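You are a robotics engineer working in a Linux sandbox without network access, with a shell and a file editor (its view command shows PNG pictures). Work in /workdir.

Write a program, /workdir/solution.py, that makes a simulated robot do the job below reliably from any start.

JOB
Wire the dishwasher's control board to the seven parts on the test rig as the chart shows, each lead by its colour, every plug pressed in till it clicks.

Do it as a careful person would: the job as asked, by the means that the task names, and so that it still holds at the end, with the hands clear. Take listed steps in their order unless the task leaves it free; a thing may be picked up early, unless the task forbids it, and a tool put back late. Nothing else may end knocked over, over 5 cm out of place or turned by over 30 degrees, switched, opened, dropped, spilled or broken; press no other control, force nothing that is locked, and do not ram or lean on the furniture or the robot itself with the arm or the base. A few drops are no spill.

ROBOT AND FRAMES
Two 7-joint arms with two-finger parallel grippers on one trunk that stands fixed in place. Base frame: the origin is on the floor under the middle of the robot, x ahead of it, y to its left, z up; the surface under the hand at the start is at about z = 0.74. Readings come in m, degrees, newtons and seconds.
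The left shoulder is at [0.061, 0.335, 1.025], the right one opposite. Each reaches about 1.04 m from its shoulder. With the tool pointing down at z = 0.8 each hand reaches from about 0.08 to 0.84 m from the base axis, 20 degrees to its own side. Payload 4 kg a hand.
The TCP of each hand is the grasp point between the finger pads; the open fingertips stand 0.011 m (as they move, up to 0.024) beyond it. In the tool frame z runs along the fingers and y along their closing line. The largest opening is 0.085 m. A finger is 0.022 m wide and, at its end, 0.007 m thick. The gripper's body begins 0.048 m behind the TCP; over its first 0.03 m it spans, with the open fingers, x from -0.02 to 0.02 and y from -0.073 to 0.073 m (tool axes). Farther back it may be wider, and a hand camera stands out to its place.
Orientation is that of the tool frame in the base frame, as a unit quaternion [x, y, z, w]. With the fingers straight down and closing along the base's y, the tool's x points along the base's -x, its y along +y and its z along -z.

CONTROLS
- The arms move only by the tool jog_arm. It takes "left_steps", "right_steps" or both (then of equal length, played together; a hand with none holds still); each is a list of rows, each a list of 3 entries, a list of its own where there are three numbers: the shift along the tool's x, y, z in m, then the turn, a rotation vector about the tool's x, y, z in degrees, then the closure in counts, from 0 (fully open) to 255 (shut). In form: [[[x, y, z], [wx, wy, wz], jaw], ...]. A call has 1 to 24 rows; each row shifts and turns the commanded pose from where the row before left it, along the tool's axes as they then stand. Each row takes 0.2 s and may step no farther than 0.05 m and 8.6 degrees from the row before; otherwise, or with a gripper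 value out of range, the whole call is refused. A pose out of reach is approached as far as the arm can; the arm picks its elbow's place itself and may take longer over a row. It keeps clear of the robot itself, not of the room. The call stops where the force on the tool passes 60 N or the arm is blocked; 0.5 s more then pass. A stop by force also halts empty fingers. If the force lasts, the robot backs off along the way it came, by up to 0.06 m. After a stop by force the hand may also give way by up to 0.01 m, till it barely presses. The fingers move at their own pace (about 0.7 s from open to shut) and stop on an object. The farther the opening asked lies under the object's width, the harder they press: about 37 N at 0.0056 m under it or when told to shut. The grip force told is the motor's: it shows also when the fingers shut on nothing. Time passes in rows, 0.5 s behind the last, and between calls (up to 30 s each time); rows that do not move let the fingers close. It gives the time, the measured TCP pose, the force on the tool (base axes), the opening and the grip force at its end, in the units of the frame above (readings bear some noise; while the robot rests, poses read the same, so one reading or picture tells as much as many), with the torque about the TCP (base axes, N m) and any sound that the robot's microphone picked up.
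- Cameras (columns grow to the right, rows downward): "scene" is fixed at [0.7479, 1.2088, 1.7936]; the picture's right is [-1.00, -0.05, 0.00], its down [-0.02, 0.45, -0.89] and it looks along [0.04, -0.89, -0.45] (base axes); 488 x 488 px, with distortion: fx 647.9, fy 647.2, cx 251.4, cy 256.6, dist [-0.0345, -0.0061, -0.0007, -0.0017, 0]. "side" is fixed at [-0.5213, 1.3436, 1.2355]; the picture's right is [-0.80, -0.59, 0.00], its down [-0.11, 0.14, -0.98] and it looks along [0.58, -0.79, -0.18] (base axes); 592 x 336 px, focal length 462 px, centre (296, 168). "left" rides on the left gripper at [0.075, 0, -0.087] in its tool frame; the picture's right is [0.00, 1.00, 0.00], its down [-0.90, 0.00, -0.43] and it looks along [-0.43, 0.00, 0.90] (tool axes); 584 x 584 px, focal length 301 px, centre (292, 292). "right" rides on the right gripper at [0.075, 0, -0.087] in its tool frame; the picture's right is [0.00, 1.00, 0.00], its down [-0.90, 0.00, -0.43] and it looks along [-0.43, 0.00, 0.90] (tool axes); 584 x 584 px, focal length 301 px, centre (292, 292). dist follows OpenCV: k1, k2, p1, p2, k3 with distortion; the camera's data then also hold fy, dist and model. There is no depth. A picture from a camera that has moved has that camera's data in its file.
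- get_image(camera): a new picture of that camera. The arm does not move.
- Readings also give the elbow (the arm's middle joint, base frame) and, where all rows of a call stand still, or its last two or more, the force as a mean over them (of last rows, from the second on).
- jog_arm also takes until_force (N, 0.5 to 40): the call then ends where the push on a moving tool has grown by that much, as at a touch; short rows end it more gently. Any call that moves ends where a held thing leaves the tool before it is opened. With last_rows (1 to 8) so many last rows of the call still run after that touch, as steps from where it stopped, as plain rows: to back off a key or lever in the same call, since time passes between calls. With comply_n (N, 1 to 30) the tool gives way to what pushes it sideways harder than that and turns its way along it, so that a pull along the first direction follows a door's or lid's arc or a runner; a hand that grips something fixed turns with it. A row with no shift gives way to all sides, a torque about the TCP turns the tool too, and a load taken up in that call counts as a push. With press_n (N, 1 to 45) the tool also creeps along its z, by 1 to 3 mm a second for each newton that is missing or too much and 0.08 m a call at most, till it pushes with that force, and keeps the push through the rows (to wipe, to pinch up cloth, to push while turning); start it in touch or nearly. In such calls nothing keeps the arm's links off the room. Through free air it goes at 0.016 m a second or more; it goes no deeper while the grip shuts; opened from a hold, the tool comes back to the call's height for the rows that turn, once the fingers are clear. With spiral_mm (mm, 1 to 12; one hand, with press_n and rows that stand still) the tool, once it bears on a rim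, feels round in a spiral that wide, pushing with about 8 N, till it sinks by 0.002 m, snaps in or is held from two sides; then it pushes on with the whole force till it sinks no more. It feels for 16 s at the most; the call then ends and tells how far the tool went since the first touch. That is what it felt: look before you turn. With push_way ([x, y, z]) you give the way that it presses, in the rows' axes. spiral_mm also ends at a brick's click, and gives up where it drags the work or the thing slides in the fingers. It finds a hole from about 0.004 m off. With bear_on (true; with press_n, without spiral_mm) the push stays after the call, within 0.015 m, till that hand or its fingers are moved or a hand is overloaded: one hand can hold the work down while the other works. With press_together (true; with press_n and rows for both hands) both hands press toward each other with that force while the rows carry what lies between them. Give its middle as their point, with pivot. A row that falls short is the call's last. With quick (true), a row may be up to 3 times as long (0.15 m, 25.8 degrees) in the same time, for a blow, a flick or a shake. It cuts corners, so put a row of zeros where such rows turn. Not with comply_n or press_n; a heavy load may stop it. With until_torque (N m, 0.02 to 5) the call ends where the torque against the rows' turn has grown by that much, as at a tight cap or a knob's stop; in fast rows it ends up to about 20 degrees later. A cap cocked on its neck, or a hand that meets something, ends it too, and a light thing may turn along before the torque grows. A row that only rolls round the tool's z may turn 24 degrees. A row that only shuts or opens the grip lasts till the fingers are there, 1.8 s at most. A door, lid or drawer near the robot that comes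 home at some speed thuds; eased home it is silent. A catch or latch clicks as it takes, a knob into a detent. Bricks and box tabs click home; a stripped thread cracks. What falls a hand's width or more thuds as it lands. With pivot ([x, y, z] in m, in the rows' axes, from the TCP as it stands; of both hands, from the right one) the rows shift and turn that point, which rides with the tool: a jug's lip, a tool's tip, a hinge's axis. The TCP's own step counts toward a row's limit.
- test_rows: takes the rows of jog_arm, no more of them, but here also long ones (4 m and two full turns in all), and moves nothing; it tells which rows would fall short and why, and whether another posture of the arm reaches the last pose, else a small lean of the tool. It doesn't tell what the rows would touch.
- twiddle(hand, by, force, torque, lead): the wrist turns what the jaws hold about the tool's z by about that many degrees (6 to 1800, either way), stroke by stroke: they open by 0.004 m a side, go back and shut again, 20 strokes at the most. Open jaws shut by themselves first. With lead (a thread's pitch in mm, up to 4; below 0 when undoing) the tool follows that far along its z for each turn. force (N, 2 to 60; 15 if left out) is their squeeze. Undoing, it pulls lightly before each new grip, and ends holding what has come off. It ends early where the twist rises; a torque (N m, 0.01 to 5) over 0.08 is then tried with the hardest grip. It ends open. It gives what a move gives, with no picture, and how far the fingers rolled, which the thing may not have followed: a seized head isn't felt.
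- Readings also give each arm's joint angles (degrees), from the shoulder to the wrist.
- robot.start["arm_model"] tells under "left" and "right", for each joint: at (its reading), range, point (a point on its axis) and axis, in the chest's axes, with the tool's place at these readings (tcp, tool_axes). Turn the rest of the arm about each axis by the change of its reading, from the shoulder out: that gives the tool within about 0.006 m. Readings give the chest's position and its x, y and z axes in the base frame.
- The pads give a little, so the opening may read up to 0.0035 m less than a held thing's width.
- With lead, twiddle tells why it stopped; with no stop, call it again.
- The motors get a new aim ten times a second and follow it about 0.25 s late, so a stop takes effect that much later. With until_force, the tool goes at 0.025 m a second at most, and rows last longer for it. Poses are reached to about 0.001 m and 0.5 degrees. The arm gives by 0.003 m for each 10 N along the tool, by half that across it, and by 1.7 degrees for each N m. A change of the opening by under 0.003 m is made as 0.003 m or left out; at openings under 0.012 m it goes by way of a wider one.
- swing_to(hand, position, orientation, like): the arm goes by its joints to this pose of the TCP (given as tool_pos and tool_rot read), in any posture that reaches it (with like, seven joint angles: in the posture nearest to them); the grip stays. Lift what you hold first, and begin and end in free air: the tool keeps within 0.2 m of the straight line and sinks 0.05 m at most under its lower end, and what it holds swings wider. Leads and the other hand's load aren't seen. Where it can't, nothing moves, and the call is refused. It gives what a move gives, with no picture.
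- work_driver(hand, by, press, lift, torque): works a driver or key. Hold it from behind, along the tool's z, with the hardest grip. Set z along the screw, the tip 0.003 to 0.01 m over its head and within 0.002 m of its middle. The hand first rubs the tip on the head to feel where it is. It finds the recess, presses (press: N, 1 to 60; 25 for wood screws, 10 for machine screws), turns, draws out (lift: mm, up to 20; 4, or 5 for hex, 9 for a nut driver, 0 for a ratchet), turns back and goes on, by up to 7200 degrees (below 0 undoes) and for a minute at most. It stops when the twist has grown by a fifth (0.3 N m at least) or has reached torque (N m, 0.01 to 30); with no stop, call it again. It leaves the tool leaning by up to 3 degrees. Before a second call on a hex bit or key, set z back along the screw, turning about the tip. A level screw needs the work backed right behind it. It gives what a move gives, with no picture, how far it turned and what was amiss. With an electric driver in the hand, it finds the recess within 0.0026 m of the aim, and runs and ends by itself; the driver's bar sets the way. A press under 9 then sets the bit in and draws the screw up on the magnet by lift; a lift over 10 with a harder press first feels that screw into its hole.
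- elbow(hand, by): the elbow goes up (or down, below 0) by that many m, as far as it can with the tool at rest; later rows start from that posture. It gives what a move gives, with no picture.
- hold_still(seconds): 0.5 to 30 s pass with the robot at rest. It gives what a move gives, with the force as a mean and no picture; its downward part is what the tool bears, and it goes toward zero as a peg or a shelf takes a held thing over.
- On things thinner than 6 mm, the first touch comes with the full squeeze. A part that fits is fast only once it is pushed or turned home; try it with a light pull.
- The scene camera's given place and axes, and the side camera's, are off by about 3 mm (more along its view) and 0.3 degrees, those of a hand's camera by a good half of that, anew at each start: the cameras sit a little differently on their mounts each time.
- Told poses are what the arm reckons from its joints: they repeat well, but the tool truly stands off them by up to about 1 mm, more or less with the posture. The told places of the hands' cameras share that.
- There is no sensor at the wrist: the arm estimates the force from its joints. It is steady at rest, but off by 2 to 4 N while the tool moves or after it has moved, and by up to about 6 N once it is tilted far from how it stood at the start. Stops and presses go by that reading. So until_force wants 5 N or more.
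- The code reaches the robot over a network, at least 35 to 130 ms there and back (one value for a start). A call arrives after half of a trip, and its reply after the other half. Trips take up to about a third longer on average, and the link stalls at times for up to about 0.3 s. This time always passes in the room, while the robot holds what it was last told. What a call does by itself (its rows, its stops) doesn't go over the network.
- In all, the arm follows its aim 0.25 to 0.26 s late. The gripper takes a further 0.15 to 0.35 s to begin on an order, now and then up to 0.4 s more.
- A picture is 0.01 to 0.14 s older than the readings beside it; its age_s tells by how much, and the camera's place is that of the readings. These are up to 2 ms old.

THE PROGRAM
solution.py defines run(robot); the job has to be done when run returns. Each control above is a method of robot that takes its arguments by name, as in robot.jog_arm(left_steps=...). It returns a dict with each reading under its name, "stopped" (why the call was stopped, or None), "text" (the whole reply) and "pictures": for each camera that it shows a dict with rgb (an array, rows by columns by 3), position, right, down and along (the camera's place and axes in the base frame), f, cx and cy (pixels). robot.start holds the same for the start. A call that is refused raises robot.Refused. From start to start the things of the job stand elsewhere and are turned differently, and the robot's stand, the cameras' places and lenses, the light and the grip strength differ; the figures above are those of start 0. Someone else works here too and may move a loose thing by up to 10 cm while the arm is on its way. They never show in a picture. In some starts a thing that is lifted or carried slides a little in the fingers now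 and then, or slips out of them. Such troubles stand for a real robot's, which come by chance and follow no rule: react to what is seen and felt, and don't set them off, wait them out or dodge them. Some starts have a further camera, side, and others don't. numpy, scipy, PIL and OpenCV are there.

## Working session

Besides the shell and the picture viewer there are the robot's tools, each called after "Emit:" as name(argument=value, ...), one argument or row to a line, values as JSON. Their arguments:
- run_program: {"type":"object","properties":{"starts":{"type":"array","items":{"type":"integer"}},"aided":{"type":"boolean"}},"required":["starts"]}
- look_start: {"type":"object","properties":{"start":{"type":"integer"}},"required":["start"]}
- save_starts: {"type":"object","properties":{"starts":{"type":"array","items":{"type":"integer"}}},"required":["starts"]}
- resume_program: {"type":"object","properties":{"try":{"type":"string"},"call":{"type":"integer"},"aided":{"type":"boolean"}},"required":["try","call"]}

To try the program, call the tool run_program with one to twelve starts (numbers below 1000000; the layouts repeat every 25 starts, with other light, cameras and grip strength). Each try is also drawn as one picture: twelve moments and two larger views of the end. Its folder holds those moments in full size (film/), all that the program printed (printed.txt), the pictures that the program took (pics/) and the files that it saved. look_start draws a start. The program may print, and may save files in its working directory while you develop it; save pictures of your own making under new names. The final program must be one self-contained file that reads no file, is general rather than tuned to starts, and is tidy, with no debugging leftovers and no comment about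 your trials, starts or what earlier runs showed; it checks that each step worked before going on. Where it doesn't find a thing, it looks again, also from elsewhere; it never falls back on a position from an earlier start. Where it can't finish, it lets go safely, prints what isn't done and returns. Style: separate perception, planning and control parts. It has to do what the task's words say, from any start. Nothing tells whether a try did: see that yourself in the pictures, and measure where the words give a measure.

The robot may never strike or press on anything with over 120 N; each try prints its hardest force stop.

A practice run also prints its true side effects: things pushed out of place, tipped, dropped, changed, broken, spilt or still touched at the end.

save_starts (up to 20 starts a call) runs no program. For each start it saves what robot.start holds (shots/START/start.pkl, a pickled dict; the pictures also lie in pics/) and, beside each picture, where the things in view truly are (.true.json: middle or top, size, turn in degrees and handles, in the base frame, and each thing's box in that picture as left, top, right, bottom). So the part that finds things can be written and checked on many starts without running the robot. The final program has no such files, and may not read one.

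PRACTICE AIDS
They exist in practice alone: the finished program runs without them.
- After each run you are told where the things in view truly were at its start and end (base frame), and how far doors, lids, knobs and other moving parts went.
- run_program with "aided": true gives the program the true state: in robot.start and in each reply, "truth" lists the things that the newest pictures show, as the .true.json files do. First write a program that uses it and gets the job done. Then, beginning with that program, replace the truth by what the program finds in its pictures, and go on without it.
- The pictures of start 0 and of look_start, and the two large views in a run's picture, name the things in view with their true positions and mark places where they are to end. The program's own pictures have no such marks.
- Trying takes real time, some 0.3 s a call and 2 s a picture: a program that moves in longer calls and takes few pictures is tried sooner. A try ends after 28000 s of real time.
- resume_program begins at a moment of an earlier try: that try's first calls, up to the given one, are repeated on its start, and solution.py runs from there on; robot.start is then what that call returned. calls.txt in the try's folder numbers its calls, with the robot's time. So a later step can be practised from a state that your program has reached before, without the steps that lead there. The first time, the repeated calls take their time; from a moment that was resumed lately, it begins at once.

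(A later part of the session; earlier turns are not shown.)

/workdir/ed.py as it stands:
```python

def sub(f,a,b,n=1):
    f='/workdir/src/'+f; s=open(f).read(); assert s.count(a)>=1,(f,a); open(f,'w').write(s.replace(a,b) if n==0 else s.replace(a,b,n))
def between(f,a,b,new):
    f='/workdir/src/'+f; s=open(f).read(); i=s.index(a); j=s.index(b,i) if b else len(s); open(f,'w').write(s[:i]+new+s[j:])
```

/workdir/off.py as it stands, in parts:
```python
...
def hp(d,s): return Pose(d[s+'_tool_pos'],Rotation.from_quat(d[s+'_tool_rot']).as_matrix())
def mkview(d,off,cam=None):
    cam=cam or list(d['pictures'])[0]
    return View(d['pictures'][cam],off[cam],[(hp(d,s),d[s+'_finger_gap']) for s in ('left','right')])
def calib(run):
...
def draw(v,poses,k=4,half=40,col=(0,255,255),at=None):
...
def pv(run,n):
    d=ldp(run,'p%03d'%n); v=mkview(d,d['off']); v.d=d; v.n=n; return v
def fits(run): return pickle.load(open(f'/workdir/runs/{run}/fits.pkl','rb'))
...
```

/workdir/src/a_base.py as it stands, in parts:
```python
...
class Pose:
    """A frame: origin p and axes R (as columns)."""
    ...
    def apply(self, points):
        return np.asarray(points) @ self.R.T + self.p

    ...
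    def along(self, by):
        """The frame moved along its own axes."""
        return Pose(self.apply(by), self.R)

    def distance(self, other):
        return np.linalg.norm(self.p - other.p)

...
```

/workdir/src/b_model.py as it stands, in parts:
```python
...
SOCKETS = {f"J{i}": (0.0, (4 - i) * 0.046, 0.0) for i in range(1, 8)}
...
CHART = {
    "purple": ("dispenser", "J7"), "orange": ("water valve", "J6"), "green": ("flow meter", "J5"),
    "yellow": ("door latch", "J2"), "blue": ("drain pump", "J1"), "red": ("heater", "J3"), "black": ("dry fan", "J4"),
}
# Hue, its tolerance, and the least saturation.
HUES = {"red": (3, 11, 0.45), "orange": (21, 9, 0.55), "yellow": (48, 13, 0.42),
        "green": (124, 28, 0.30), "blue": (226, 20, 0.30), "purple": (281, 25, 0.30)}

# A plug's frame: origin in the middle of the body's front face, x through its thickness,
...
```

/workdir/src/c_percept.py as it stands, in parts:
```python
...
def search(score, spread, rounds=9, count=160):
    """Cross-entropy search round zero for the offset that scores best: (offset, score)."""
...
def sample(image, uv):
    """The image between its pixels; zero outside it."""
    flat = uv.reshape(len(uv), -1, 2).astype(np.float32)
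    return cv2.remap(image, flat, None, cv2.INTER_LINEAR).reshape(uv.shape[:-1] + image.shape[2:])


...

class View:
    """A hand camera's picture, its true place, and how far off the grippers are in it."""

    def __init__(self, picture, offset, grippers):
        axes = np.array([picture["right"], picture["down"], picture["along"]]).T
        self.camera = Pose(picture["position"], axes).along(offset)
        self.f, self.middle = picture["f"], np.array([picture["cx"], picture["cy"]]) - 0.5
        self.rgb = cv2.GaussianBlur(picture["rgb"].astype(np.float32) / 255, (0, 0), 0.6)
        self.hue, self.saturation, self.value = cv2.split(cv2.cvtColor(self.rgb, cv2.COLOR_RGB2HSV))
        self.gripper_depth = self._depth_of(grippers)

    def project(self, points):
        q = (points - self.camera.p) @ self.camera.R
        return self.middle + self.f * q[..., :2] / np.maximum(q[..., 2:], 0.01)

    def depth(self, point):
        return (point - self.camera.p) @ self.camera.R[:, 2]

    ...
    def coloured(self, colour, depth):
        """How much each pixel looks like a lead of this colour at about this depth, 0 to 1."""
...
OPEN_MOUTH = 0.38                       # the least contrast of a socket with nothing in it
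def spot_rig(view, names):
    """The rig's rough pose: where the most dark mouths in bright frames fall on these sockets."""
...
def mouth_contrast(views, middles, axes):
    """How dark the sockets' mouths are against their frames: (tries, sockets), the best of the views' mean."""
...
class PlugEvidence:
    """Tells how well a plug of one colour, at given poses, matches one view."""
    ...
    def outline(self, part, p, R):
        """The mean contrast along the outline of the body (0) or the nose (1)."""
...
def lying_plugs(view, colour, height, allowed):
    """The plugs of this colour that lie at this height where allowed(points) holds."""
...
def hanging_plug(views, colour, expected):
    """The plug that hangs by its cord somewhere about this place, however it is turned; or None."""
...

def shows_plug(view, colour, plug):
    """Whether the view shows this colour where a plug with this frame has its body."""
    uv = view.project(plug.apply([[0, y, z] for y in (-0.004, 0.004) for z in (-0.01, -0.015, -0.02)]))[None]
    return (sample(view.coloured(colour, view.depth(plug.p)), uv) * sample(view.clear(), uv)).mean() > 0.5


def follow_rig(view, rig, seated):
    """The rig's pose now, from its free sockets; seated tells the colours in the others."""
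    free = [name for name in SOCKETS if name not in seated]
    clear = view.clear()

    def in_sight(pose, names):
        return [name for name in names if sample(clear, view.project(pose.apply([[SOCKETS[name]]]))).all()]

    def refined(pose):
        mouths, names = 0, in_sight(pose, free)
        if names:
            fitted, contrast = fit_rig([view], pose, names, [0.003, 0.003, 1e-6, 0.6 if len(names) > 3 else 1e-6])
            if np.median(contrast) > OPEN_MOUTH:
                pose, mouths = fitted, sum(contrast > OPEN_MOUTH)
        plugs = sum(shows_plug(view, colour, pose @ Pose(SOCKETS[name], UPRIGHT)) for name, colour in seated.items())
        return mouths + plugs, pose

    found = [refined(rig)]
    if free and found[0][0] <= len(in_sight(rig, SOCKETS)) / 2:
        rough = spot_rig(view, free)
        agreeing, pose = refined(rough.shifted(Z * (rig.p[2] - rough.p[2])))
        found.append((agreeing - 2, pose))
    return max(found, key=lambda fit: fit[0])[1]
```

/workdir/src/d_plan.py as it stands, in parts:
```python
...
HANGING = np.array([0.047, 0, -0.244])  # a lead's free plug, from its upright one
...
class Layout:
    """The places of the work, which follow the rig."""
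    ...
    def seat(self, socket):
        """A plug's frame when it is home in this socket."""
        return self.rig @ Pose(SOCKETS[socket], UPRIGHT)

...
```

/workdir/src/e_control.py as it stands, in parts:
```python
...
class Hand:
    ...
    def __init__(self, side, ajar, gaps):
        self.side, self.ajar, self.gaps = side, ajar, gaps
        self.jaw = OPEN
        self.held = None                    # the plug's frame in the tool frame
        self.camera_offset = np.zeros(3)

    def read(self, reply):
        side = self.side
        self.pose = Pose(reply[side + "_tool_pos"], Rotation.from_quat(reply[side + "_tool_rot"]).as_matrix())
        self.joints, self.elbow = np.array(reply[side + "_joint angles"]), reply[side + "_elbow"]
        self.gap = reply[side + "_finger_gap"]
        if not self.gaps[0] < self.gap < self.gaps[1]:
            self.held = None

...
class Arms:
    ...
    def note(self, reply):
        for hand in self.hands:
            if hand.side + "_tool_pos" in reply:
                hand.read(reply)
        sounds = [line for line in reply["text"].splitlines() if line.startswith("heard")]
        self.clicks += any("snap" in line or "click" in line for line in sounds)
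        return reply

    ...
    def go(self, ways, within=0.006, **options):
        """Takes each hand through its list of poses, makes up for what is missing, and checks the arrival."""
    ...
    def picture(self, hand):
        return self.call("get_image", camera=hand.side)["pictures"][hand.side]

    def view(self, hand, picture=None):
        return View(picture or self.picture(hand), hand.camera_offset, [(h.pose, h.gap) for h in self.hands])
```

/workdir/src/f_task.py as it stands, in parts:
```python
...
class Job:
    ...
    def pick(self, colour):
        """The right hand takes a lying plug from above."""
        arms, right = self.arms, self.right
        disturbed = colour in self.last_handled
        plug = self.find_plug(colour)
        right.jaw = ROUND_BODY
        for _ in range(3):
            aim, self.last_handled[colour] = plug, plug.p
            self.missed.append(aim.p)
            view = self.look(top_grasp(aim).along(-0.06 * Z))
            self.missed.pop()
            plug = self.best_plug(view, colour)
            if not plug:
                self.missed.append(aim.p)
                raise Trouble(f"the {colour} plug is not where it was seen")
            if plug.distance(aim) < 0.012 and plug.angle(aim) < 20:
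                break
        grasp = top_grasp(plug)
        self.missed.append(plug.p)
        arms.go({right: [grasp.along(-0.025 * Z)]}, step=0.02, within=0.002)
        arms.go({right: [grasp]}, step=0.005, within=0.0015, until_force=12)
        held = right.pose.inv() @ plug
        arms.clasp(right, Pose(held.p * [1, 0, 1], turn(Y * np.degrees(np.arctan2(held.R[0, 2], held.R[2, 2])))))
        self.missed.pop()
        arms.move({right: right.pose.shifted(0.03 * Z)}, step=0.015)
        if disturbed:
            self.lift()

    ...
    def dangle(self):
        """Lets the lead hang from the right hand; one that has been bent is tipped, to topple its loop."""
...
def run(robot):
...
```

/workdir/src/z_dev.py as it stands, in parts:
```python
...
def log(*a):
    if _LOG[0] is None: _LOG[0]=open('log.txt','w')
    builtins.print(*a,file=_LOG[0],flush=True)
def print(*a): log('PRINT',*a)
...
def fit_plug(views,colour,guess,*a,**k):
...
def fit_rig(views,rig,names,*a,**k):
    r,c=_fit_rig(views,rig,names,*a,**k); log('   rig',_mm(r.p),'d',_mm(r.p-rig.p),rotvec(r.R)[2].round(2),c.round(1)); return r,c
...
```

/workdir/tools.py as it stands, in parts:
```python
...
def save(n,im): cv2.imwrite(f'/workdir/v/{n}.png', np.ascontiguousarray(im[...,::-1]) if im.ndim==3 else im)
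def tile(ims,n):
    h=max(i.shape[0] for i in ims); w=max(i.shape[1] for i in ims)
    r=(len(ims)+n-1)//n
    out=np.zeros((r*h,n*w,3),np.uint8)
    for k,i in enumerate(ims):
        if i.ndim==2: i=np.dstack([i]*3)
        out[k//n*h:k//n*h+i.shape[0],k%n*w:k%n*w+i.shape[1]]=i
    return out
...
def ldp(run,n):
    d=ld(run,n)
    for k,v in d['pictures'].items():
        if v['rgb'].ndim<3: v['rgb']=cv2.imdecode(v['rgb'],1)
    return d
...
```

```bash
cd /workdir; python3 - <<'E'
from ed import *
sub('b_model.py','''HUES = {"red": (3, 11, 0.45), "orange": (21, 9, 0.55), "yellow": (48, 13, 0.42),
        "green": (124, 28, 0.30), "blue": (226, 20, 0.30), "purple": (281, 25, 0.30)}
''','''HUES = {"red": (2, 11, 0.45), "orange": (20, 9, 0.55), "yellow": (46, 14, 0.42),
        "green": (124, 35, 0.30), "blue": (226, 20, 0.30), "purple": (282, 32, 0.30)}
ROOM_COLOUR = np.array([1.15, 1.0, 0.85])   # red, green and blue in the mean of a balanced picture
''')
sub('c_percept.py','''class View:
    """A hand camera's picture, its true place, and how far off the grippers are in it."""

    def __init__(self, picture, offset, grippers):
''','''def white_balance(means):
    """The gains that undo a camera's colour cast, from the mean colours of its pictures."""
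    mean = np.mean(means, axis=0)
    return ROOM_COLOUR * mean[1] / mean


class View:
    """A hand camera's balanced picture, its true place, and how far off the grippers are in it."""

    def __init__(self, picture, offset, gains, grippers):
''')
sub('c_percept.py','''cv2.GaussianBlur(picture["rgb"].astype(np.float32) / 255, (0, 0), 0.6)''','''cv2.GaussianBlur(np.float32(np.minimum(picture["rgb"] * gains / 255, 1)), (0, 0), 0.6)''')
sub('e_control.py','''        self.camera_offset = np.zeros(3)
''','''        self.camera_offset = np.zeros(3)
        self.mean_colours = []              # of its camera's pictures
''')
sub('e_control.py','''        self.gap = reply[side + "_finger_gap"]
''','''        self.gap = reply[side + "_finger_gap"]
''')
sub('e_control.py','''                hand.read(reply)
''','''                hand.read(reply)
            if hand.side in reply.get("pictures", {}):
                hand.mean_colours.append(reply["pictures"][hand.side]["rgb"].mean((0, 1)))
''')
sub('e_control.py','''        return View(picture or self.picture(hand), hand.camera_offset, [(h.pose, h.gap) for h in self.hands])''','''        picture = picture or self.picture(hand)
        return View(picture, hand.camera_offset, white_balance(hand.mean_colours), [(h.pose, h.gap) for h in self.hands])''')
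s=open('off.py').read()
s=s.replace("def mkview(d,off,cam=None):","def mkview(d,off,cam=None,gains=np.ones(3)):").replace("off[cam],[(hp","off[cam],gains,[(hp")
open('off.py','w').write(s)
E
cat > rp.py <<'E'
# replay perception on logged pictures: python3 rp.py MODE RUNS...   MODE: raw (no balance) | wb | warm | cool | green | dark | bright | soft
from off import *
import sys,glob,os,re
from multiprocessing import Pool
cv2.setNumThreads(1)
MODE=sys.argv[1]
def spoil(im,n):
    im=im.astype(np.float32)
    g={'warm':[1.25,1,.85],'cool':[.75,1,1.3],'green':[.88,1,.88],'dark':[.62]*3,'bright':[1.4]*3}.get(MODE)
    if g: im=im*g
    if MODE in('soft','dark'):
        if MODE=='soft': im=cv2.GaussianBlur(im,(0,0),1.0)
        im=im+np.random.default_rng(n).normal(0,4,im.shape)
    return np.uint8(np.clip(im,0,255))
def one(run):
    means={'left':[],'right':[]}; out=[]; prev=None; seen=set(); rig=None; seated={}
    S=sorted(glob.glob(f'runs/{run}/s[0-9]*.pkl')); s0=pickle.load(open(S[0],'rb')); L=Layout(Pose(*s0['rig'])); ov=None
    for n in range(1,len(glob.glob(f'runs/{run}/p[0-9]*.pkl'))+1):
        d=ldp(run,'p%03d'%n); cam=list(d['pictures'])[0]; p=d['pictures'][cam]; p['rgb']=spoil(p['rgb'],n); means[cam].append(p['rgb'].mean((0,1)))
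        st_,col=d['step'],d['colour']
        if not(n==2 or st_ in('pick','catch') and (st_,col) not in seen): continue
        off=d['off'] if n>2 else {'right':s0['hands']['right'][1]}
        v=mkview(d,off,gains=np.ones(3) if MODE=='raw' else white_balance(means[cam]))
        def err(P,col,lead=.0072):
            T=[np.array(t['centre']) for t in d['truth'] or [] if t['name']==col+' harness plug']
            if P is None: return 999.
            return min(np.linalg.norm(P.apply([0,0,-lead])-t) for t in T)*1e3 if len(T)==2 else -1.
        if n==2:
            for c in CHART:
                Ps=lying_plugs(v,c,L.lying_height,L.off_rig); out.append(('over',c,err(min(Ps,key=lambda p:p.p[0],default=None),c)))
        elif st_=='pick':
            seen.add((st_,col)); Ps=lying_plugs(v,col,L.lying_height,L.off_rig); out.append(('pick',col,err(min(Ps,key=lambda p:p.p[0],default=None),col)))
        elif prev is None: prev=v
        else:
            seen.add((st_,col)); P=hanging_plug([prev,v],col,L.dangle.p+HANGING); out.append(('hang',col,err(P,col))); prev=None
    return run,out
if __name__=='__main__':
    runs=[os.path.basename(glob.glob('runs/%s_start%s'%tuple(r.split(':')))[0]) for r in sys.argv[2:]]
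    with Pool(2) as p: R=p.map(one,runs,1)
    o=MODE
    for k,lim in(('over',8),('pick',3.5),('hang',10)):
        e=np.array([x[2] for _,v in R for x in v if x[0]==k]); g=e[(e>=0)&(e<900)]
        o+=' | %s n%d med %.1f bad %s'%(k,len(e),np.median(g),['%s %s %d'%(r[9:],x[1][:3],x[2]) for r,v in R for x in v if x[0]==k and x[2]>lim])
    print(o)
E
time python3 rp.py raw 025:85 025:88; python3 rp.py wb 025:85 025:88
```

```text
raw | over n14 med 2.0 bad [] | pick n14 med 0.8 bad [] | hang n14 med 2.1 bad ['85 pur 999', '85 yel 999', '88 pur 999', '88 yel 999']
wb | over n14 med 2.2 bad [] | pick n14 med 0.8 bad [] | hang n14 med 1.4 bad []
real	0m17.101s
user	0m32.623s
sys	0m0.418s
```

```bash
cd /workdir; R="019:36 019:40 020:46 020:53 023:81 024:57 024:61 025:85 025:88 025:90"; for m in wb warm cool green dark bright; do python3 rp.py $m $R; done
```

```text
wb | over n70 med 2.0 bad [] | pick n70 med 0.9 bad [] | hang n70 med 2.0 bad []
warm | over n70 med 2.0 bad ['57 yel 999'] | pick n70 med 0.9 bad [] | hang n70 med 2.1 bad []
cool | over n70 med 2.0 bad [] | pick n70 med 0.9 bad [] | hang n70 med 2.0 bad []
green | over n70 med 2.0 bad [] | pick n70 med 0.9 bad [] | hang n70 med 2.0 bad []
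dark | over n70 med 2.3 bad ['36 pur 999', '36 gre 999', '36 blu 999', '36 bla 999', '40 blu 999', '46 blu 999', '53 blu 999', '81 pur 999', '81 gre 999', '81 blu 999', '61 blu 999', '85 blu 999', '88 blu 999', '90 blu 999'] | pick n70 med 0.9 bad ['36 pur 999', '36 gre 999', '36 bla 999', '85 gre 999'] | hang n70 med 2.2 bad ['36 pur 999', '36 gre 999', '53 gre 999', '85 pur 999']
bright | over n70 med 2.0 bad ['57 yel 179', '57 bla 999'] | pick n70 med 0.9 bad [] | hang n70 med 2.1 bad []
```

```bash
cd /workdir; python3 - <<'E'
from tools import *
import glob,os
np.set_printoptions(precision=0,suppress=True,linewidth=200)
M={'left':[],'right':[]}; SD={'left':[],'right':[]}; first={'left':[],'right':[]}
for r in sorted(glob.glob('runs/02[35]_start*')+glob.glob('runs/019_start*')):
    m={'left':[],'right':[]}
    for n in range(1,30):
        d=ldp(os.path.basename(r),'p%03d'%n); c=list(d['pictures'])[0]; m[c].append(d['pictures'][c]['rgb'].mean((0,1)))
    for c in m: M[c].append(np.mean(m[c],0)); SD[c].append(np.std(m[c],0)[1]); first[c].append(m[c][0][1]/np.mean(m[c],0)[1])
for c in M: print(c,np.median(M[c],0),'range',np.sort(np.array(M[c])[:,1]),'sd in run',np.median(SD[c]).round(1),'first/mean',np.median(first[c]).round(2))
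E
```

```text
left [94. 81. 68.] range [ 68.  69.  70.  74.  74.  76.  76.  76.  76.  77.  77.  78.  80.  80.  82.  82.  82.  84.  84.  85.  87.  87.  94.  95.  98.  99. 102. 103.] sd in run 6.5 first/mean 1.1
right [107.  95.  80.] range [ 70.  79.  80.  81.  82.  83.  83.  84.  84.  89.  92.  92.  93.  94.  95.  95.  96.  97.  99.  99. 100. 101. 105. 106. 109. 112. 115. 117.] sd in run 7.1 first/mean 1.12
```

```bash
cd /workdir; python3 - <<'E'
from ed import *
sub('c_percept.py','''    """The gains that undo a camera's colour cast, from the mean colours of its pictures."""
    mean = np.mean(means, axis=0)
    return ROOM_COLOUR * mean[1] / mean
''','''    """The gains that undo a camera's colour cast and brighten a dim one, from its pictures' mean colours."""
    mean = np.mean(means, axis=0)
    return ROOM_COLOUR * max(mean[1], LEAST_BRIGHTNESS) / mean
''')
sub('b_model.py','''in the mean of a balanced picture
''','''in the mean of a balanced picture
LEAST_BRIGHTNESS = 92                       # of that mean, out of 255
''')
E
R="019:36 019:40 020:46 020:53 023:81 024:57 024:61 025:85 025:88 025:90"; for m in wb dark soft; do python3 rp.py $m $R; done
```

```text
wb | over n70 med 1.9 bad [] | pick n70 med 0.9 bad [] | hang n70 med 2.0 bad []
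dark | over n70 med 2.0 bad [] | pick n70 med 0.9 bad [] | hang n70 med 2.0 bad []
soft | over n70 med 1.9 bad [] | pick n70 med 0.9 bad [] | hang n70 med 2.1 bad []
```

```bash
cd /workdir; python3 - <<'E'
import re,glob,collections
D=collections.defaultdict(list)
for f in sorted(glob.glob('runs/02[035]_start*/log.txt')):
    st=col=None; last=None
    for l in open(f):
        w=l.split()
        if l.startswith('=='): st=w[1]; col=w[2] if st=='pick' else col
        if st=='pick' and 'until_force' in l: last=l
        if st=='pick' and 'mv r 255' in l and last:
            m=re.search(r"\} \[([^\]]*)\] q .* f \[([^\]]*)\]",last); last=None
            p=[float(x) for x in m[1].split()]; fz=float(m[2].split()[2])
            D[col].append((f[14:16],round(p[2]),int(fz)))
for c,v in D.items(): print(c,len(v),'z',sorted(set(x[1] for x in v)),[x for x in v if x[2]>=5])
E
cat > rp2.py <<'E'
# replay rig finding / inspection: python3 rp2.py MODE RUNS...
from rp import *
def two(run):
    means={'left':[],'right':[]}; S={int(f[-8:-4]):pickle.load(open(f,'rb')) for f in sorted(glob.glob(f'runs/{run}/s[0-9]*.pkl'))}; s0=S[min(S)]; rig0=Pose(*s0['rig'])
    out=[]; V=[]; seated={}; last=None; unseen=[]; ghosts=[]
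    for n in range(1,len(glob.glob(f'runs/{run}/p[0-9]*.pkl'))+1):
        d=ldp(run,'p%03d'%n); cam=list(d['pictures'])[0]; p=d['pictures'][cam]; p['rgb']=spoil(p['rgb'],n); means[cam].append(p['rgb'].mean((0,1)))
        mk=lambda:mkview(d,{k:h[1] for k,h in s0['hands'].items()},gains=white_balance(means[cam]))
        if n in(2,3,4): V.append(mk())
        if n==4:
            r,c=fit_rig(V,spot_rig(V[0],list(SOCKETS)),list(SOCKETS),[0.002,0.002,0.003,0.6]); o='%s rig %.1f c%.2f'%(run[9:],r.distance(rig0)*1e3,np.median(c))
        if d['step']=='inspect' and d['colour']!=last and d['colour']:
            last=d['colour']; seated.update({s:last for s in CHART[last]}); v=mk(); r=follow_rig(v,rig0,seated); L=Layout(r); out.append(r.distance(rig0)*1e3)
            unseen+=[c[:3] for s,c in seated.items() if not shows_plug(v,c,L.seat(s))]
            ghosts+=[c[:3] for c in CHART for s in CHART[c] if s not in seated and shows_plug(v,c,L.seat(s))]
    return o+' follow %.1f unseen %s ghosts %s'%(max(out),','.join(unseen),','.join(ghosts))
if __name__=='__main__':
    runs=[os.path.basename(glob.glob('runs/%s_start%s'%tuple(r.split(':')))[0]) for r in sys.argv[2:]]
    with Pool(2) as p: print(MODE,' | '.join(p.map(two,runs,1)))
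E
for m in raw wb warm dark soft; do python3 rp2.py $m 019:36 019:40 020:46 020:53 023:81 025:90; done
```

```text
purple 29 z [770, 772, 773, 774] [('46', 773, 8), ('47', 773, 8), ('49', 773, 11), ('50', 773, 12), ('51', 773, 7), ('53', 774, 9), ('54', 774, 10), ('56', 773, 9), ('52', 773, 6), ('54', 774, 11), ('71', 774, 9), ('76', 774, 10), ('77', 774, 8), ('78', 774, 13), ('79', 774, 8), ('80', 773, 9), ('81', 773, 8), ('82', 773, 8), ('83', 773, 8), ('84', 773, 8), ('85', 773, 10), ('86', 773, 8), ('87', 773, 11), ('88', 774, 11), ('89', 774, 8), ('90', 773, 12)]
orange 30 z [771, 772, 773, 774] []
green 29 z [770, 771, 772, 773, 774] [('45', 773, 6), ('46', 773, 8), ('47', 774, 10), ('49', 773, 10), ('50', 773, 9), ('51', 773, 6), ('53', 773, 11), ('54', 774, 12), ('56', 773, 12), ('54', 774, 11), ('71', 773, 7), ('76', 774, 9), ('77', 774, 9), ('78', 774, 14), ('79', 774, 9), ('81', 773, 10), ('82', 773, 12), ('83', 772, 6), ('84', 773, 5), ('86', 773, 12), ('87', 773, 11), ('88', 774, 11), ('90', 773, 12)]
yellow 29 z [769, 770, 771, 772] []
blue 29 z [769, 770, 771, 772] []
red 29 z [769, 770, 771, 772] []
black 29 z [771, 772, 773, 774] []
raw 36 rig 0.0 c0.62 follow 1.3 unseen  ghosts bla,bla,bla,bla,bla,bla | 40 rig 0.0 c0.58 follow 1.0 unseen  ghosts bla,bla,bla,bla | 46 rig 0.0 c0.58 follow 0.8 unseen  ghosts bla,bla | 53 rig 0.0 c0.71 follow 0.3 unseen  ghosts bla,bla,bla,bla,bla,bla | 81 rig 0.0 c0.74 follow 0.5 unseen gre,gre ghosts bla,bla,bla,bla,bla,bla | 90 rig 0.0 c0.69 follow 1.0 unseen  ghosts bla,bla,bla,bla,bla,bla
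wb 36 rig 0.0 c0.62 follow 1.3 unseen  ghosts bla,bla,bla,bla,bla,bla | 40 rig 0.0 c0.58 follow 1.0 unseen  ghosts bla,bla,bla,bla | 46 rig 0.0 c0.58 follow 0.8 unseen  ghosts bla,bla | 53 rig 0.0 c0.71 follow 0.3 unseen  ghosts bla,bla,bla,bla,bla,bla | 81 rig 0.0 c0.74 follow 0.5 unseen gre,gre ghosts bla,bla,bla,bla,bla,bla | 90 rig 0.0 c0.69 follow 1.0 unseen  ghosts bla,bla,bla,bla,bla,bla
warm 36 rig 0.0 c0.62 follow 1.3 unseen  ghosts bla,bla,bla,bla,bla,bla | 40 rig 0.1 c0.57 follow 1.0 unseen  ghosts bla,bla,bla,bla | 46 rig 0.0 c0.55 follow 0.8 unseen  ghosts bla,bla | 53 rig 0.0 c0.70 follow 0.3 unseen  ghosts bla,bla,bla,bla,bla,bla | 81 rig 0.0 c0.74 follow 0.5 unseen gre,gre ghosts bla,bla,bla,bla,bla,bla | 90 rig 0.0 c0.67 follow 1.0 unseen  ghosts bla,bla,bla,bla,bla,bla
dark 36 rig 0.0 c0.62 follow 1.3 unseen  ghosts bla,bla,bla,bla,bla,bla | 40 rig 0.1 c0.58 follow 1.0 unseen  ghosts bla,bla,bla | 46 rig 0.0 c0.57 follow 0.8 unseen  ghosts bla,bla | 53 rig 0.0 c0.70 follow 0.3 unseen  ghosts bla,bla,bla,bla,bla,bla | 81 rig 0.0 c0.74 follow 0.5 unseen pur,gre,gre ghosts bla,bla,bla,bla,bla,bla | 90 rig 0.0 c0.68 follow 1.0 unseen  ghosts bla,bla,bla,bla,bla,bla
soft 36 rig 0.1 c0.53 follow 1.2 unseen  ghosts  | 40 rig 0.1 c0.50 follow 0.9 unseen  ghosts  | 46 rig 0.0 c0.49 follow 0.8 unseen  ghosts  | 53 rig 0.1 c0.59 follow 0.3 unseen  ghosts bla,bla,bla,bla | 81 rig 0.0 c0.62 follow 0.6 unseen pur,gre,gre ghosts bla,bla,bla,bla | 90 rig 0.1 c0.57 follow 0.9 unseen  ghosts bla,bla,bla,bla,bla
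```

```bash
cd /workdir; python3 - <<'E'
from ed import *
sub('f_task.py','''        arms.go({right: [grasp]}, step=0.005, within=0.0015, until_force=12)
        held =''','''        arms.go({right: [grasp]}, step=0.005, within=0.004, until_force=12)
        held =''')
between('c_percept.py','def shows_plug(','def follow_rig(','''def shows_plug(view, colour, seat):
    """Whether the view shows this colour where a plug in this seat has its body, and no open mouth there."""
    clear = view.clear()
    uv = view.project(seat.apply([[0, y, z] for y in (-0.004, 0.004) for z in (-0.01, -0.015, -0.02)]))[None]
    body = (sample(view.coloured(colour, view.depth(seat.p)), uv) * sample(clear, uv)).mean()
    mouth = mouth_contrast([(view, np.dstack([view.value, clear]))], seat.p[None, None], seat.R[None])
    return body > 0.5 and mouth[0, 0] < OPEN_MOUTH


''')
E
for m in wb soft; do python3 rp2.py $m 019:36 019:40 020:46 020:53 023:81 025:90 023:52 023:71 023:76 023:79 025:83 025:87; done
```

```text
wb 36 rig 0.0 c0.62 follow 1.3 unseen  ghosts  | 40 rig 0.0 c0.58 follow 1.0 unseen  ghosts  | 46 rig 0.0 c0.58 follow 0.8 unseen  ghosts  | 53 rig 0.0 c0.71 follow 0.3 unseen  ghosts  | 81 rig 0.0 c0.74 follow 0.5 unseen gre,gre ghosts  | 90 rig 0.0 c0.69 follow 1.0 unseen  ghosts  | 52 rig 0.0 c0.64 follow 0.4 unseen bla ghosts  | 71 rig 0.0 c0.71 follow 0.8 unseen  ghosts  | 76 rig 0.0 c0.73 follow 0.5 unseen  ghosts  | 79 rig 0.0 c0.64 follow 0.9 unseen pur,bla ghosts  | 83 rig 0.0 c0.68 follow 0.5 unseen bla ghosts  | 87 rig 0.0 c0.62 follow 1.4 unseen bla ghosts 
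soft 36 rig 0.1 c0.53 follow 1.2 unseen  ghosts  | 40 rig 0.1 c0.50 follow 0.9 unseen  ghosts  | 46 rig 0.0 c0.49 follow 0.8 unseen  ghosts  | 53 rig 0.1 c0.59 follow 0.3 unseen  ghosts  | 81 rig 0.0 c0.62 follow 0.6 unseen pur,gre,gre ghosts  | 90 rig 0.1 c0.57 follow 0.9 unseen  ghosts  | 52 rig 0.0 c0.53 follow 0.4 unseen bla ghosts  | 71 rig 0.3 c0.60 follow 0.8 unseen  ghosts  | 76 rig 0.0 c0.60 follow 0.5 unseen  ghosts  | 79 rig 0.0 c0.54 follow 0.9 unseen pur,pur,pur,bla ghosts  | 83 rig 0.1 c0.57 follow 0.4 unseen bla ghosts  | 87 rig 0.1 c0.52 follow 1.4 unseen bla ghosts 
```

```bash
cd /workdir; cat > rp3.py <<'E'
from rp import *
def two(run):
    S=sorted(glob.glob(f'runs/{run}/s[0-9]*.pkl')); s0=pickle.load(open(S[0],'rb')); L=Layout(Pose(*s0['rig'])); o=[]; ims=[]; last=None
    for n in range(1,len(glob.glob(f'runs/{run}/p[0-9]*.pkl'))+1):
        d=ld(run,'p%03d'%n)
        if d['step']=='inspect' and d['colour'] in('red','black') and d['colour']!=last:
            last=d['colour']; v=pv(run,n); clear=v.clear()
            for s in CHART['black']:
                seat=L.seat(s); m=mouth_contrast([(v,np.dstack([v.value,clear]))],seat.p[None,None],seat.R[None])[0,0]
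                def body(zs): 
                    uv=v.project(seat.apply([[0,y,z] for y in(-.004,.004) for z in zs]))[None]; return sample(v.coloured('black',v.depth(seat.p)),uv).mean()
                o.append((m,body((-.01,-.015,-.02)),PlugEvidence(v,'black',seat.p).outline(0,seat.p[None],seat.R[None])[0])); ims.append(draw(v,[seat],k=3,half=22))
    return run,o,ims
if __name__=='__main__':
    runs=[os.path.basename(glob.glob('runs/%s_start%s'%tuple(r.split(':')))[0]) for r in sys.argv[2:]]
    with Pool(2) as p: R=p.map(two,runs,1)
    for r,o,_ in R: print(r[9:],'empty',np.array(o[:2]).ravel(),'full',np.array(o[2:]).ravel())
    save('a',tile(sum([r[2] for r in R],[]),8))
E
python3 rp3.py wb 019:36 019:40 020:46 020:53 023:81 025:90 023:52 023:71 023:76 023:79 025:83 025:87
```

```text
36 empty [ 0.31  0.01 -0.08  0.7   0.44 -0.24] full [0.26 0.92 0.19 0.15 1.   0.41]
40 empty [ 0.61  0.33 -0.07  0.65  0.34 -0.25] full [0.29 1.   0.31 0.17 0.77 0.05]
46 empty [ 0.59  0.33 -0.1   0.63  0.38 -0.25] full [0.31 1.   0.42 0.21 0.95 0.05]
53 empty [ 0.71  0.6  -0.02  0.75  0.76 -0.25] full [0.28 0.94 0.23 0.14 0.98 0.34]
81 empty [ 0.71  0.51 -0.09  0.76  0.97 -0.25] full [0.25 1.   0.52 0.23 1.   0.25]
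90 empty [ 0.72  0.38 -0.1   0.76  0.8  -0.25] full [0.16 1.   0.65 0.12 1.   0.4 ]
52 empty [ 0.29  0.   -0.17  0.7   0.74 -0.25] full [0.3  0.   0.31 0.18 1.   0.25]
71 empty [ 0.73  0.6  -0.06  0.75  0.9  -0.25] full [0.22 1.   0.65 0.14 1.   0.41]
76 empty [ 0.74  0.36 -0.05  0.72  1.   -0.25] full [0.37 1.   0.43 0.18 1.   0.25]
79 empty [ 0.16  0.   -0.14  0.7   0.82 -0.25] full [-0.15  0.25  0.32  0.2   1.    0.18]
83 empty [ 0.7   0.17 -0.05  0.73  0.84 -0.25] full [0.32 0.38 0.51 0.16 1.   0.28]
87 empty [ 0.57  0.   -0.24  0.67  0.5  -0.25] full [-0.2   0.    0.07  0.22  0.94  0.17]
```

View /workdir/v/a.png

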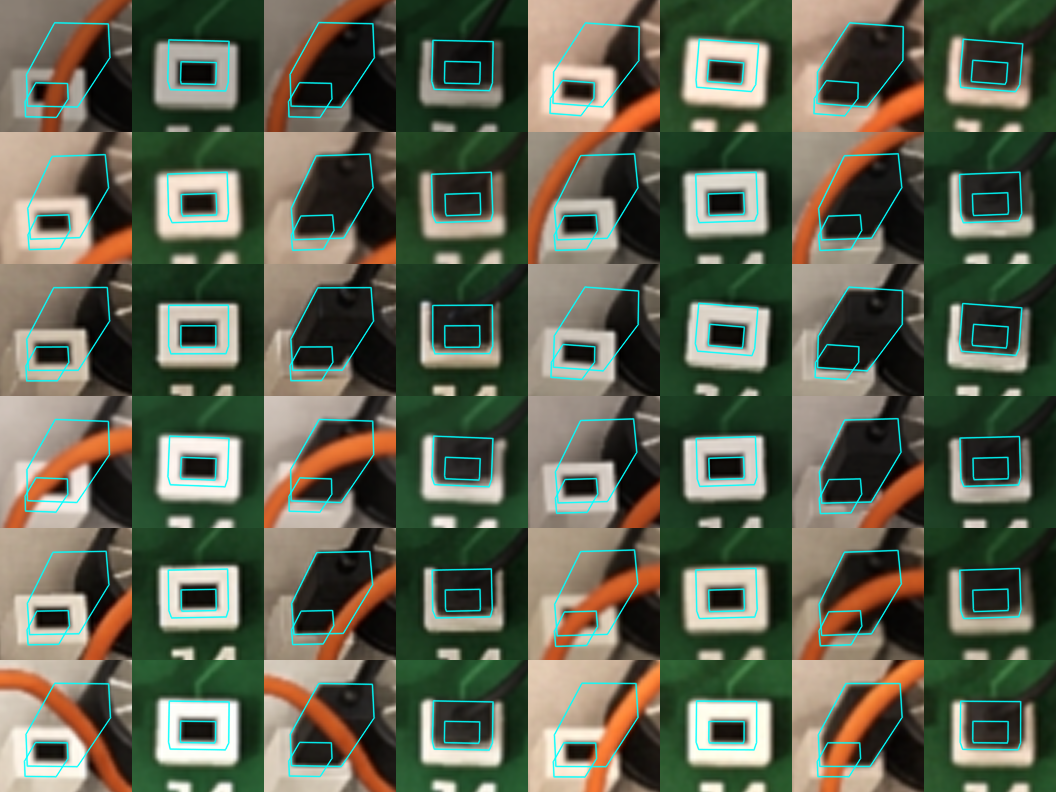

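```bash
cd /workdir; python3 - <<'E'
from ed import *
sub('c_percept.py','mouth[0, 0] < OPEN_MOUTH','mouth[0, 0] < 1.2 * OPEN_MOUTH')
E
awk '/== catch black/{p=1} p' runs/025_start90/log.txt | grep -vE "press_n" | sed -E 's/q \[[^]]*\]//' | cut -c1-165 | sed -n '1,62p' | grep -E '^==|^!!|fit|pic|255|c 50[3-9]|c 51'
```

```text
== catch black | t 652.1 call 478 wall 1117
   mv r 255  [ 596.  -120.7 1152.7]  f [ 1. -2.  0.] gap 0.0172  t 653.5 c 479 
   pic 75 l  
   pic 76 l  
   fit [75, 76] 0.98 [ 660.5 -115.5  879.3] d [ 0.1 -0.3  0.3] [ 2.  0. -1.] rv [19.  3. 20.] 
   pic 77 l  
   fit [75, 76, 77] 0.73 [ 660.3 -117.3  878.8] d [-0.7  1.8 -0. ] [ 1.  0. -2.] rv [20.  2. 21.] 
   mv l 255  [ 654.4 -102.7  868.8]  f [-3. -2. -1.] gap 0.0056  t 664.1 c 488 
== carry dry fan | t 664.1 call 488 wall 1137
   mv l 255  [ 654.1 -102.3  968.4]  f [-2. -4. -1.] gap 0.0056  t 665.3 c 489 
   mv r 255  [ 596.5 -210.1 1114.3]  f [ 1. -1. -0.] gap 0.0172  t 665.3 c 489 
   mv l 255  [ 664.7 -377.6  961. ]  f [-4. -2. -1.] gap 0.0056  t 668.4 c 490 
   mv r 255  [ 723.5 -489.7  961.9]  f [-1. -1.  1.] gap 0.0168  t 668.4 c 490 
   mv l 255  [ 664.  -377.6  911.5]  f [-2. -2. -1.] gap 0.0056  t 670.2 c 491 
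   mv r 255  [ 723.6 -492.7  902.6]  f [-0. -0.  1.] gap 0.0168  t 670.2 c 491 
   pic 78 r  
== plug_in black dry fan | t 670.2 call 492 wall 1150
   mv r 255  [ 743.6 -493.3  832.5]  f [ 1. -1.  0.] gap 0.0168  t 671.5 c 493 
   mv r 255  [ 744.  -492.9  815.6]  f [ 1. -2.  1.] gap 0.0168  t 672.5 c 494 
== take black | t 681.0 call 499 wall 1184
   pic 79 l  inhand l [ 0.1 -7.4 -0.4] 
   pic 80 r  
   fit [79, 80] 0.26 [ 665.7 -384.7  923.4] d [ 0.4 -3.6  2. ] [ 2. -0.  0.]  vs truth [-91.3 109.1 148.6] tilt 1 yaw -4.0
   mv r 165  [ 639.7 -388.2  973.4]  f [ 0. -1. -0.] gap 0.0297  t 686.4 c 504 
   mv r 165  [ 649.8 -385.2  954. ]  f [-6.  1.  6.] gap 0.0304  t 687.4 c 505 
   mv r 165  [ 651.4 -385.6  952. ]  f [-8.  2.  6.] gap 0.0304  t 688.1 c 506 
   mv r 165  [ 653.1 -385.9  952.2]  f [-8.  2.  6.] gap 0.0304  t 688.9 c 507 
   mv r 255  [ 655.  -388.2  953.3]  f [-4. -0.  4.] gap 0.0017  t 690.3 c 508 
!! TROUBLE take the right hand missed the plug
== recover | t 690.3 call 508 wall 1203
   mv r 165  [ 655.  -390.   953.1]  f [-4. -0.  5.] gap 0.0307  t 691.7 c 509 
   mv r 165  [ 633.5 -392.8  984.2]  f [-0. -0. -0.] gap 0.0297  t 692.8 c 510 
== take black | t 692.8 call 510 wall 1211
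   mv r 165  [ 625.3 -392.3  997.8]  f [ 0. -0. -0.] gap 0.0297  t 693.7 c 511 
   mv r 165  [ 625.2 -391.6  997.5]  f [ 0. -1. -0.] gap 0.0297  t 695.3 c 512 
   pic 81 l  
   pic 82 r  
   fit [81, 82] 0.33 [ 666.6 -386.9  925.4] d [ 1.2 -1.5 -0.4] [-3.  0. -0.]  vs truth [-90.5 107.5 150.6] tilt 1 yaw -4.0
   mv r 165  [ 639.9 -387.4  975.1]  f [-1. -1.  0.] gap 0.0297  t 696.6 c 515 
   mv r 165  [ 652.9 -385.8  955.1]  f [ 0. -2. -1.] gap 0.0297  t 697.5 c 516 
   mv r 165  [ 653.4 -386.9  953.6]  f [ 0.  0. -0.] gap 0.0297  t 698.3 c 517 
   mv r 255  [ 652.9 -385.6  953.8]  f [1. 1. 1.] gap 0.0172  t 699.5 c 518 
   mv l 185  [ 664.3 -377.6  910.6]  f [-3. -4. -1.] gap 0.0228  t 701.4 c 519 
== carry J4 | t 702.8 call 520 wall 1225
   mv r 255  [ 557.8 -359.2  909.4]  f [ 1. -2. -1.] gap 0.0172  t 709.0 c 523 
   pic 83 r  
== plug_in black J4 | t 709.0 call 524 wall 1236
```

```bash
cd /workdir; python3 - <<'E'
import re,glob,collections,numpy as np
np.set_printoptions(precision=1,suppress=True,linewidth=200)
D=collections.defaultdict(list); F=collections.defaultdict(list)
for f in sorted(glob.glob('runs/02[0345]_start*/log.txt')+glob.glob('runs/019_start*/log.txt')):
    st=col=None; ih=None
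    for l in open(f):
        w=l.split()
        if l.startswith('=='): st=w[1]; col=w[2] if st=='take' else col; ih=None
        if st=='take' and (m:=re.search(r'inhand l \[([^\]]*)\]',l)): ih=[float(x) for x in m[1].split()]
        if st=='take' and (m:=re.search(r'fit \[.*?\] (\S+) \[.*?\] d \[([^\]]*)\]',l)):
            d=[float(x) for x in m[2].split()]; F[col].append([float(m[1])]+d)
            if ih: D[col].append(ih+list(np.array(d)-ih))
for c,v in F.items():
    v=np.array(v); e=np.array(D[c]) if D[c] else np.zeros((1,6))
    print(c,len(v),'m',np.percentile(v[:,0],[0,10,50]).round(2).tolist(),'d mean',v[:,1:].mean(0),'| truth n',len(D[c]),'inhand mean',e[:,:3].mean(0),'y range',np.percentile(e[:,1],[0,10,50,90,100]),'fit err y',np.percentile(e[:,4],[0,5,50,95,100]))
E
python3 - <<'E'
from off import *
run='025_start90'; F=[f for f in fits(run) if f['step']=='take' and f['colour']=='black']
ims=[]
for f in F:
    for n in f['views']:
        v=pv(run,n); v.rgb=v.rgb**.6; ims.append(draw(v,[Pose(*f['fit']),Pose(*f['guess'])],k=3,half=50))
save('a',tile(ims,4))
E
```

```text
purple 45 m [0.56, 0.62, 0.7] d mean [ 0.1 -1.1  0. ] | truth n 45 inhand mean [-0.  -0.8 -0.4] y range [-6.7 -4.1 -0.5  1.9  4. ] fit err y [-3.8 -1.8 -0.2  1.   1.8]
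orange 48 m [0.54, 0.63, 0.71] d mean [ 0.   0.1 -0.2] | truth n 0 inhand mean [0. 0. 0.] y range [0. 0. 0. 0. 0.] fit err y [0. 0. 0. 0. 0.]
green 47 m [0.51, 0.6, 0.69] d mean [ 0.  -1.8 -0.2] | truth n 47 inhand mean [-0.1 -1.5 -0.5] y range [-6.6 -4.6 -0.9  0.5  2. ] fit err y [-2.4 -2.  -0.3  1.1  2.4]
yellow 45 m [0.56, 0.6, 0.68] d mean [0.2 0.2 0.6] | truth n 45 inhand mean [-0.1  0.2  0.2] y range [-3.7 -1.6  0.3  2.2  3.6] fit err y [-4.1 -2.4  0.1  2.2  2.2]
blue 47 m [0.44, 0.64, 0.74] d mean [ 0.2 -1.2  0.2] | truth n 47 inhand mean [ 0.  -1.5 -0.4] y range [-11.   -3.5  -1.2   1.    2.7] fit err y [-1.7 -1.6  0.4  2.2  3.8]
red 47 m [0.6, 0.64, 0.7] d mean [ 0.  -2.  -0.3] | truth n 47 inhand mean [-0.1 -2.3 -0.7] y range [-7.  -5.2 -1.8 -0.3  0.6] fit err y [-3.4 -1.5  0.7  1.8  2.5]
black 48 m [0.26, 0.27, 0.31] d mean [ 0.3 -1.2  0.1] | truth n 10 inhand mean [ 0.3 -3.9 -0.9] y range [-8.4 -7.5 -3.6 -1.1  0.8] fit err y [0.3 0.4 1.9 5.1 6.1]
```

View /workdir/v/a.png

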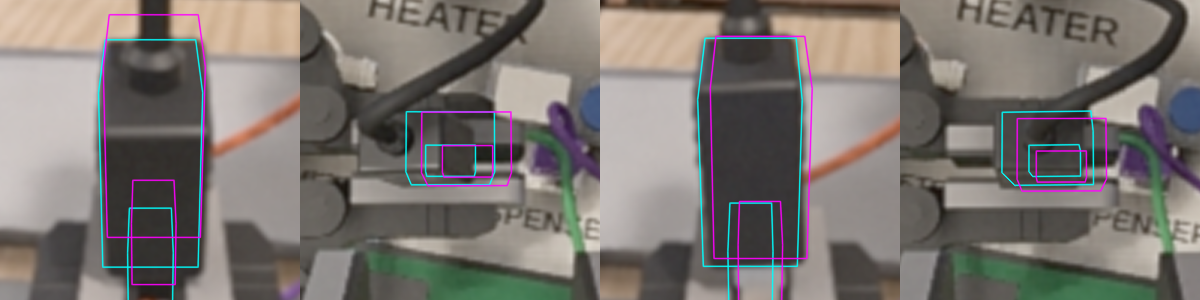

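```bash
cd /workdir; cat > rp4.py <<'E'
from off import *
import glob,os
from multiprocessing import Pool
cv2.setNumThreads(1)
OPT=[(0,[.001,.003,.002],[7,0,0]),(-.002,[.001,.005,.001],[7,0,0]),(-.002,[.001,.005,.0007],[4,0,0]),(-.002,[.001,.004,.0005],[3,0,0]),(-.002,[.001,.006,.001],[3,0,0])]
def one(run):
    out=[]; seen=set()
    for f in fits(run):
        if f['step']!='take' or f['colour'] in seen or f['colour'] not in('black','red','blue'): continue
        seen.add(f['colour']); V=[pv(run,n) for n in f['views']]; G=Pose(*f['guess'])
        T=[np.array(t['centre']) for v in V for t in v.d['truth'] or [] if t['name']==f['colour']+' harness plug']
        T=[t for t in T if np.linalg.norm(t-G.p)<.03]
        if not T: continue
        e=[]
        for views in(V,V[:1]):
            for dy,sh,tw in OPT:
                P,m=fit_plug(views,f['colour'],G.along([0,dy,0]),sh,tw); e.append(G.R.T@(P.apply([0,0,-.0072])-T[0])*1e3)
        out.append((f['colour'],e))
    return out
if __name__=='__main__':
    runs=[os.path.basename(p) for r in('019','020','023','024','025') for p in sorted(glob.glob(f'runs/{r}_start*')) if os.path.exists(p+'/fits.pkl')]
    with Pool(2) as p: R=sum(p.map(one,runs),[])
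    for grp in(['black'],['red','blue']):
        E=np.array([e for c,e in R if c in grp]); print(grp,len(E))
        for i in range(E.shape[1]): print('  ','both' if i<len(OPT) else 'left',OPT[i%len(OPT)],'y',np.percentile(E[:,i,1],[0,10,50,90,100]).round(1),'z',np.percentile(E[:,i,2],[0,50,100]).round(1))
E
time python3 rp4.py
```

```text
['black'] 10
   both (0, [0.001, 0.003, 0.002], [7, 0, 0]) y [0.7 0.8 1.6 4.1 5.7] z [0.1 0.9 3.1]
   both (-0.002, [0.001, 0.005, 0.001], [7, 0, 0]) y [-0.9 -0.7  0.7  1.7  3.2] z [-0.3  0.7  2. ]
   both (-0.002, [0.001, 0.005, 0.0007], [4, 0, 0]) y [-0.8 -0.6  0.6  3.7  4.3] z [-0.3  0.6  2.3]
   both (-0.002, [0.001, 0.004, 0.0005], [3, 0, 0]) y [-0.7 -0.6  1.   3.9  4.3] z [-0.3  0.6  2.5]
   both (-0.002, [0.001, 0.006, 0.001], [3, 0, 0]) y [-1.  -0.4  0.6  3.6  4.3] z [-0.4  0.7  2.3]
   left (0, [0.001, 0.003, 0.002], [7, 0, 0]) y [-1.6 -0.5  1.1  3.   5.7] z [0.1 0.4 2.2]
   left (-0.002, [0.001, 0.005, 0.001], [7, 0, 0]) y [-2.  -0.9  0.5  1.3  1.6] z [-0.7  0.4  1.8]
   left (-0.002, [0.001, 0.005, 0.0007], [4, 0, 0]) y [-0.9 -0.7  0.3  1.7  2.7] z [-0.3  0.6  2.1]
   left (-0.002, [0.001, 0.004, 0.0005], [3, 0, 0]) y [-0.9 -0.8  0.5  3.5  4.2] z [-0.3  0.7  2.6]
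   left (-0.002, [0.001, 0.006, 0.001], [3, 0, 0]) y [-1.8 -1.   0.6  2.5  3.7] z [-0.6  0.6  2.1]
['red', 'blue'] 94
   both (0, [0.001, 0.003, 0.002], [7, 0, 0]) y [-3.7 -1.1 -0.   1.1  3.5] z [-1.5  0.5  3.1]
   both (-0.002, [0.001, 0.005, 0.001], [7, 0, 0]) y [-3.7 -1.3 -0.2  1.1  1.8] z [-1.5  0.3  2.8]
   both (-0.002, [0.001, 0.005, 0.0007], [4, 0, 0]) y [-2.3 -1.3 -0.2  0.7  1.9] z [-1.7  0.5  2.7]
   both (-0.002, [0.001, 0.004, 0.0005], [3, 0, 0]) y [-2.5 -1.3 -0.2  0.6  1.5] z [-2.7  0.5  2.7]
   both (-0.002, [0.001, 0.006, 0.001], [3, 0, 0]) y [-3.8 -1.5 -0.2  0.7  1.6] z [-1.6  0.4  2.8]
   left (0, [0.001, 0.003, 0.002], [7, 0, 0]) y [-5.4 -4.1 -2.   0.2  2.9] z [-2.3 -0.4  2.4]
   left (-0.002, [0.001, 0.005, 0.001], [7, 0, 0]) y [-6.8 -3.9 -1.6 -0.   1.3] z [-2.2 -0.2  2.2]
   left (-0.002, [0.001, 0.005, 0.0007], [4, 0, 0]) y [-5.1 -3.  -1.2  0.2  2.9] z [-1.9  0.1  2.7]
   left (-0.002, [0.001, 0.004, 0.0005], [3, 0, 0]) y [-5.1 -2.7 -1.   0.6  2.9] z [-2.1  0.3  2.7]
   left (-0.002, [0.001, 0.006, 0.001], [3, 0, 0]) y [-5.3 -3.3 -1.8 -0.2  1. ] z [-1.9 -0.2  1.9]
real	0m43.880s
user	1m24.824s
sys	0m0.772s
```

```bash
cd /workdir; sed -i 's/^OPT=.*/OPT=[(0,[.001,.005,.001],[7,0,0]),(0,[.001,.006,.001],[6,0,0]),(0,[.001,.007,.001],[7,0,0])]/; s/for views in(V,V\[:1\])/for views in(V,)/' rp4.py; python3 rp4.py
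```

```text
['black'] 10
   both (0, [0.001, 0.005, 0.001], [7, 0, 0]) y [-0.4 -0.1  0.9  1.8  2.9] z [-0.3  0.8  2.1]
   both (0, [0.001, 0.006, 0.001], [6, 0, 0]) y [-0.5 -0.2  1.1  3.5  9.5] z [-1.   0.8  2.1]
   both (0, [0.001, 0.007, 0.001], [7, 0, 0]) y [-1.  -0.8  1.1  3.  14.2] z [-0.3  0.7  2.7]
['red', 'blue'] 94
   both (0, [0.001, 0.005, 0.001], [7, 0, 0]) y [-2.7 -1.4 -0.1  1.   1.8] z [-1.5  0.3  2.9]
   both (0, [0.001, 0.006, 0.001], [6, 0, 0]) y [-2.8 -1.3 -0.1  1.   1.8] z [-1.5  0.3  2.9]
   both (0, [0.001, 0.007, 0.001], [7, 0, 0]) y [-2.9 -1.4 -0.1  0.8  1.9] z [-1.5  0.3  2.9]
```

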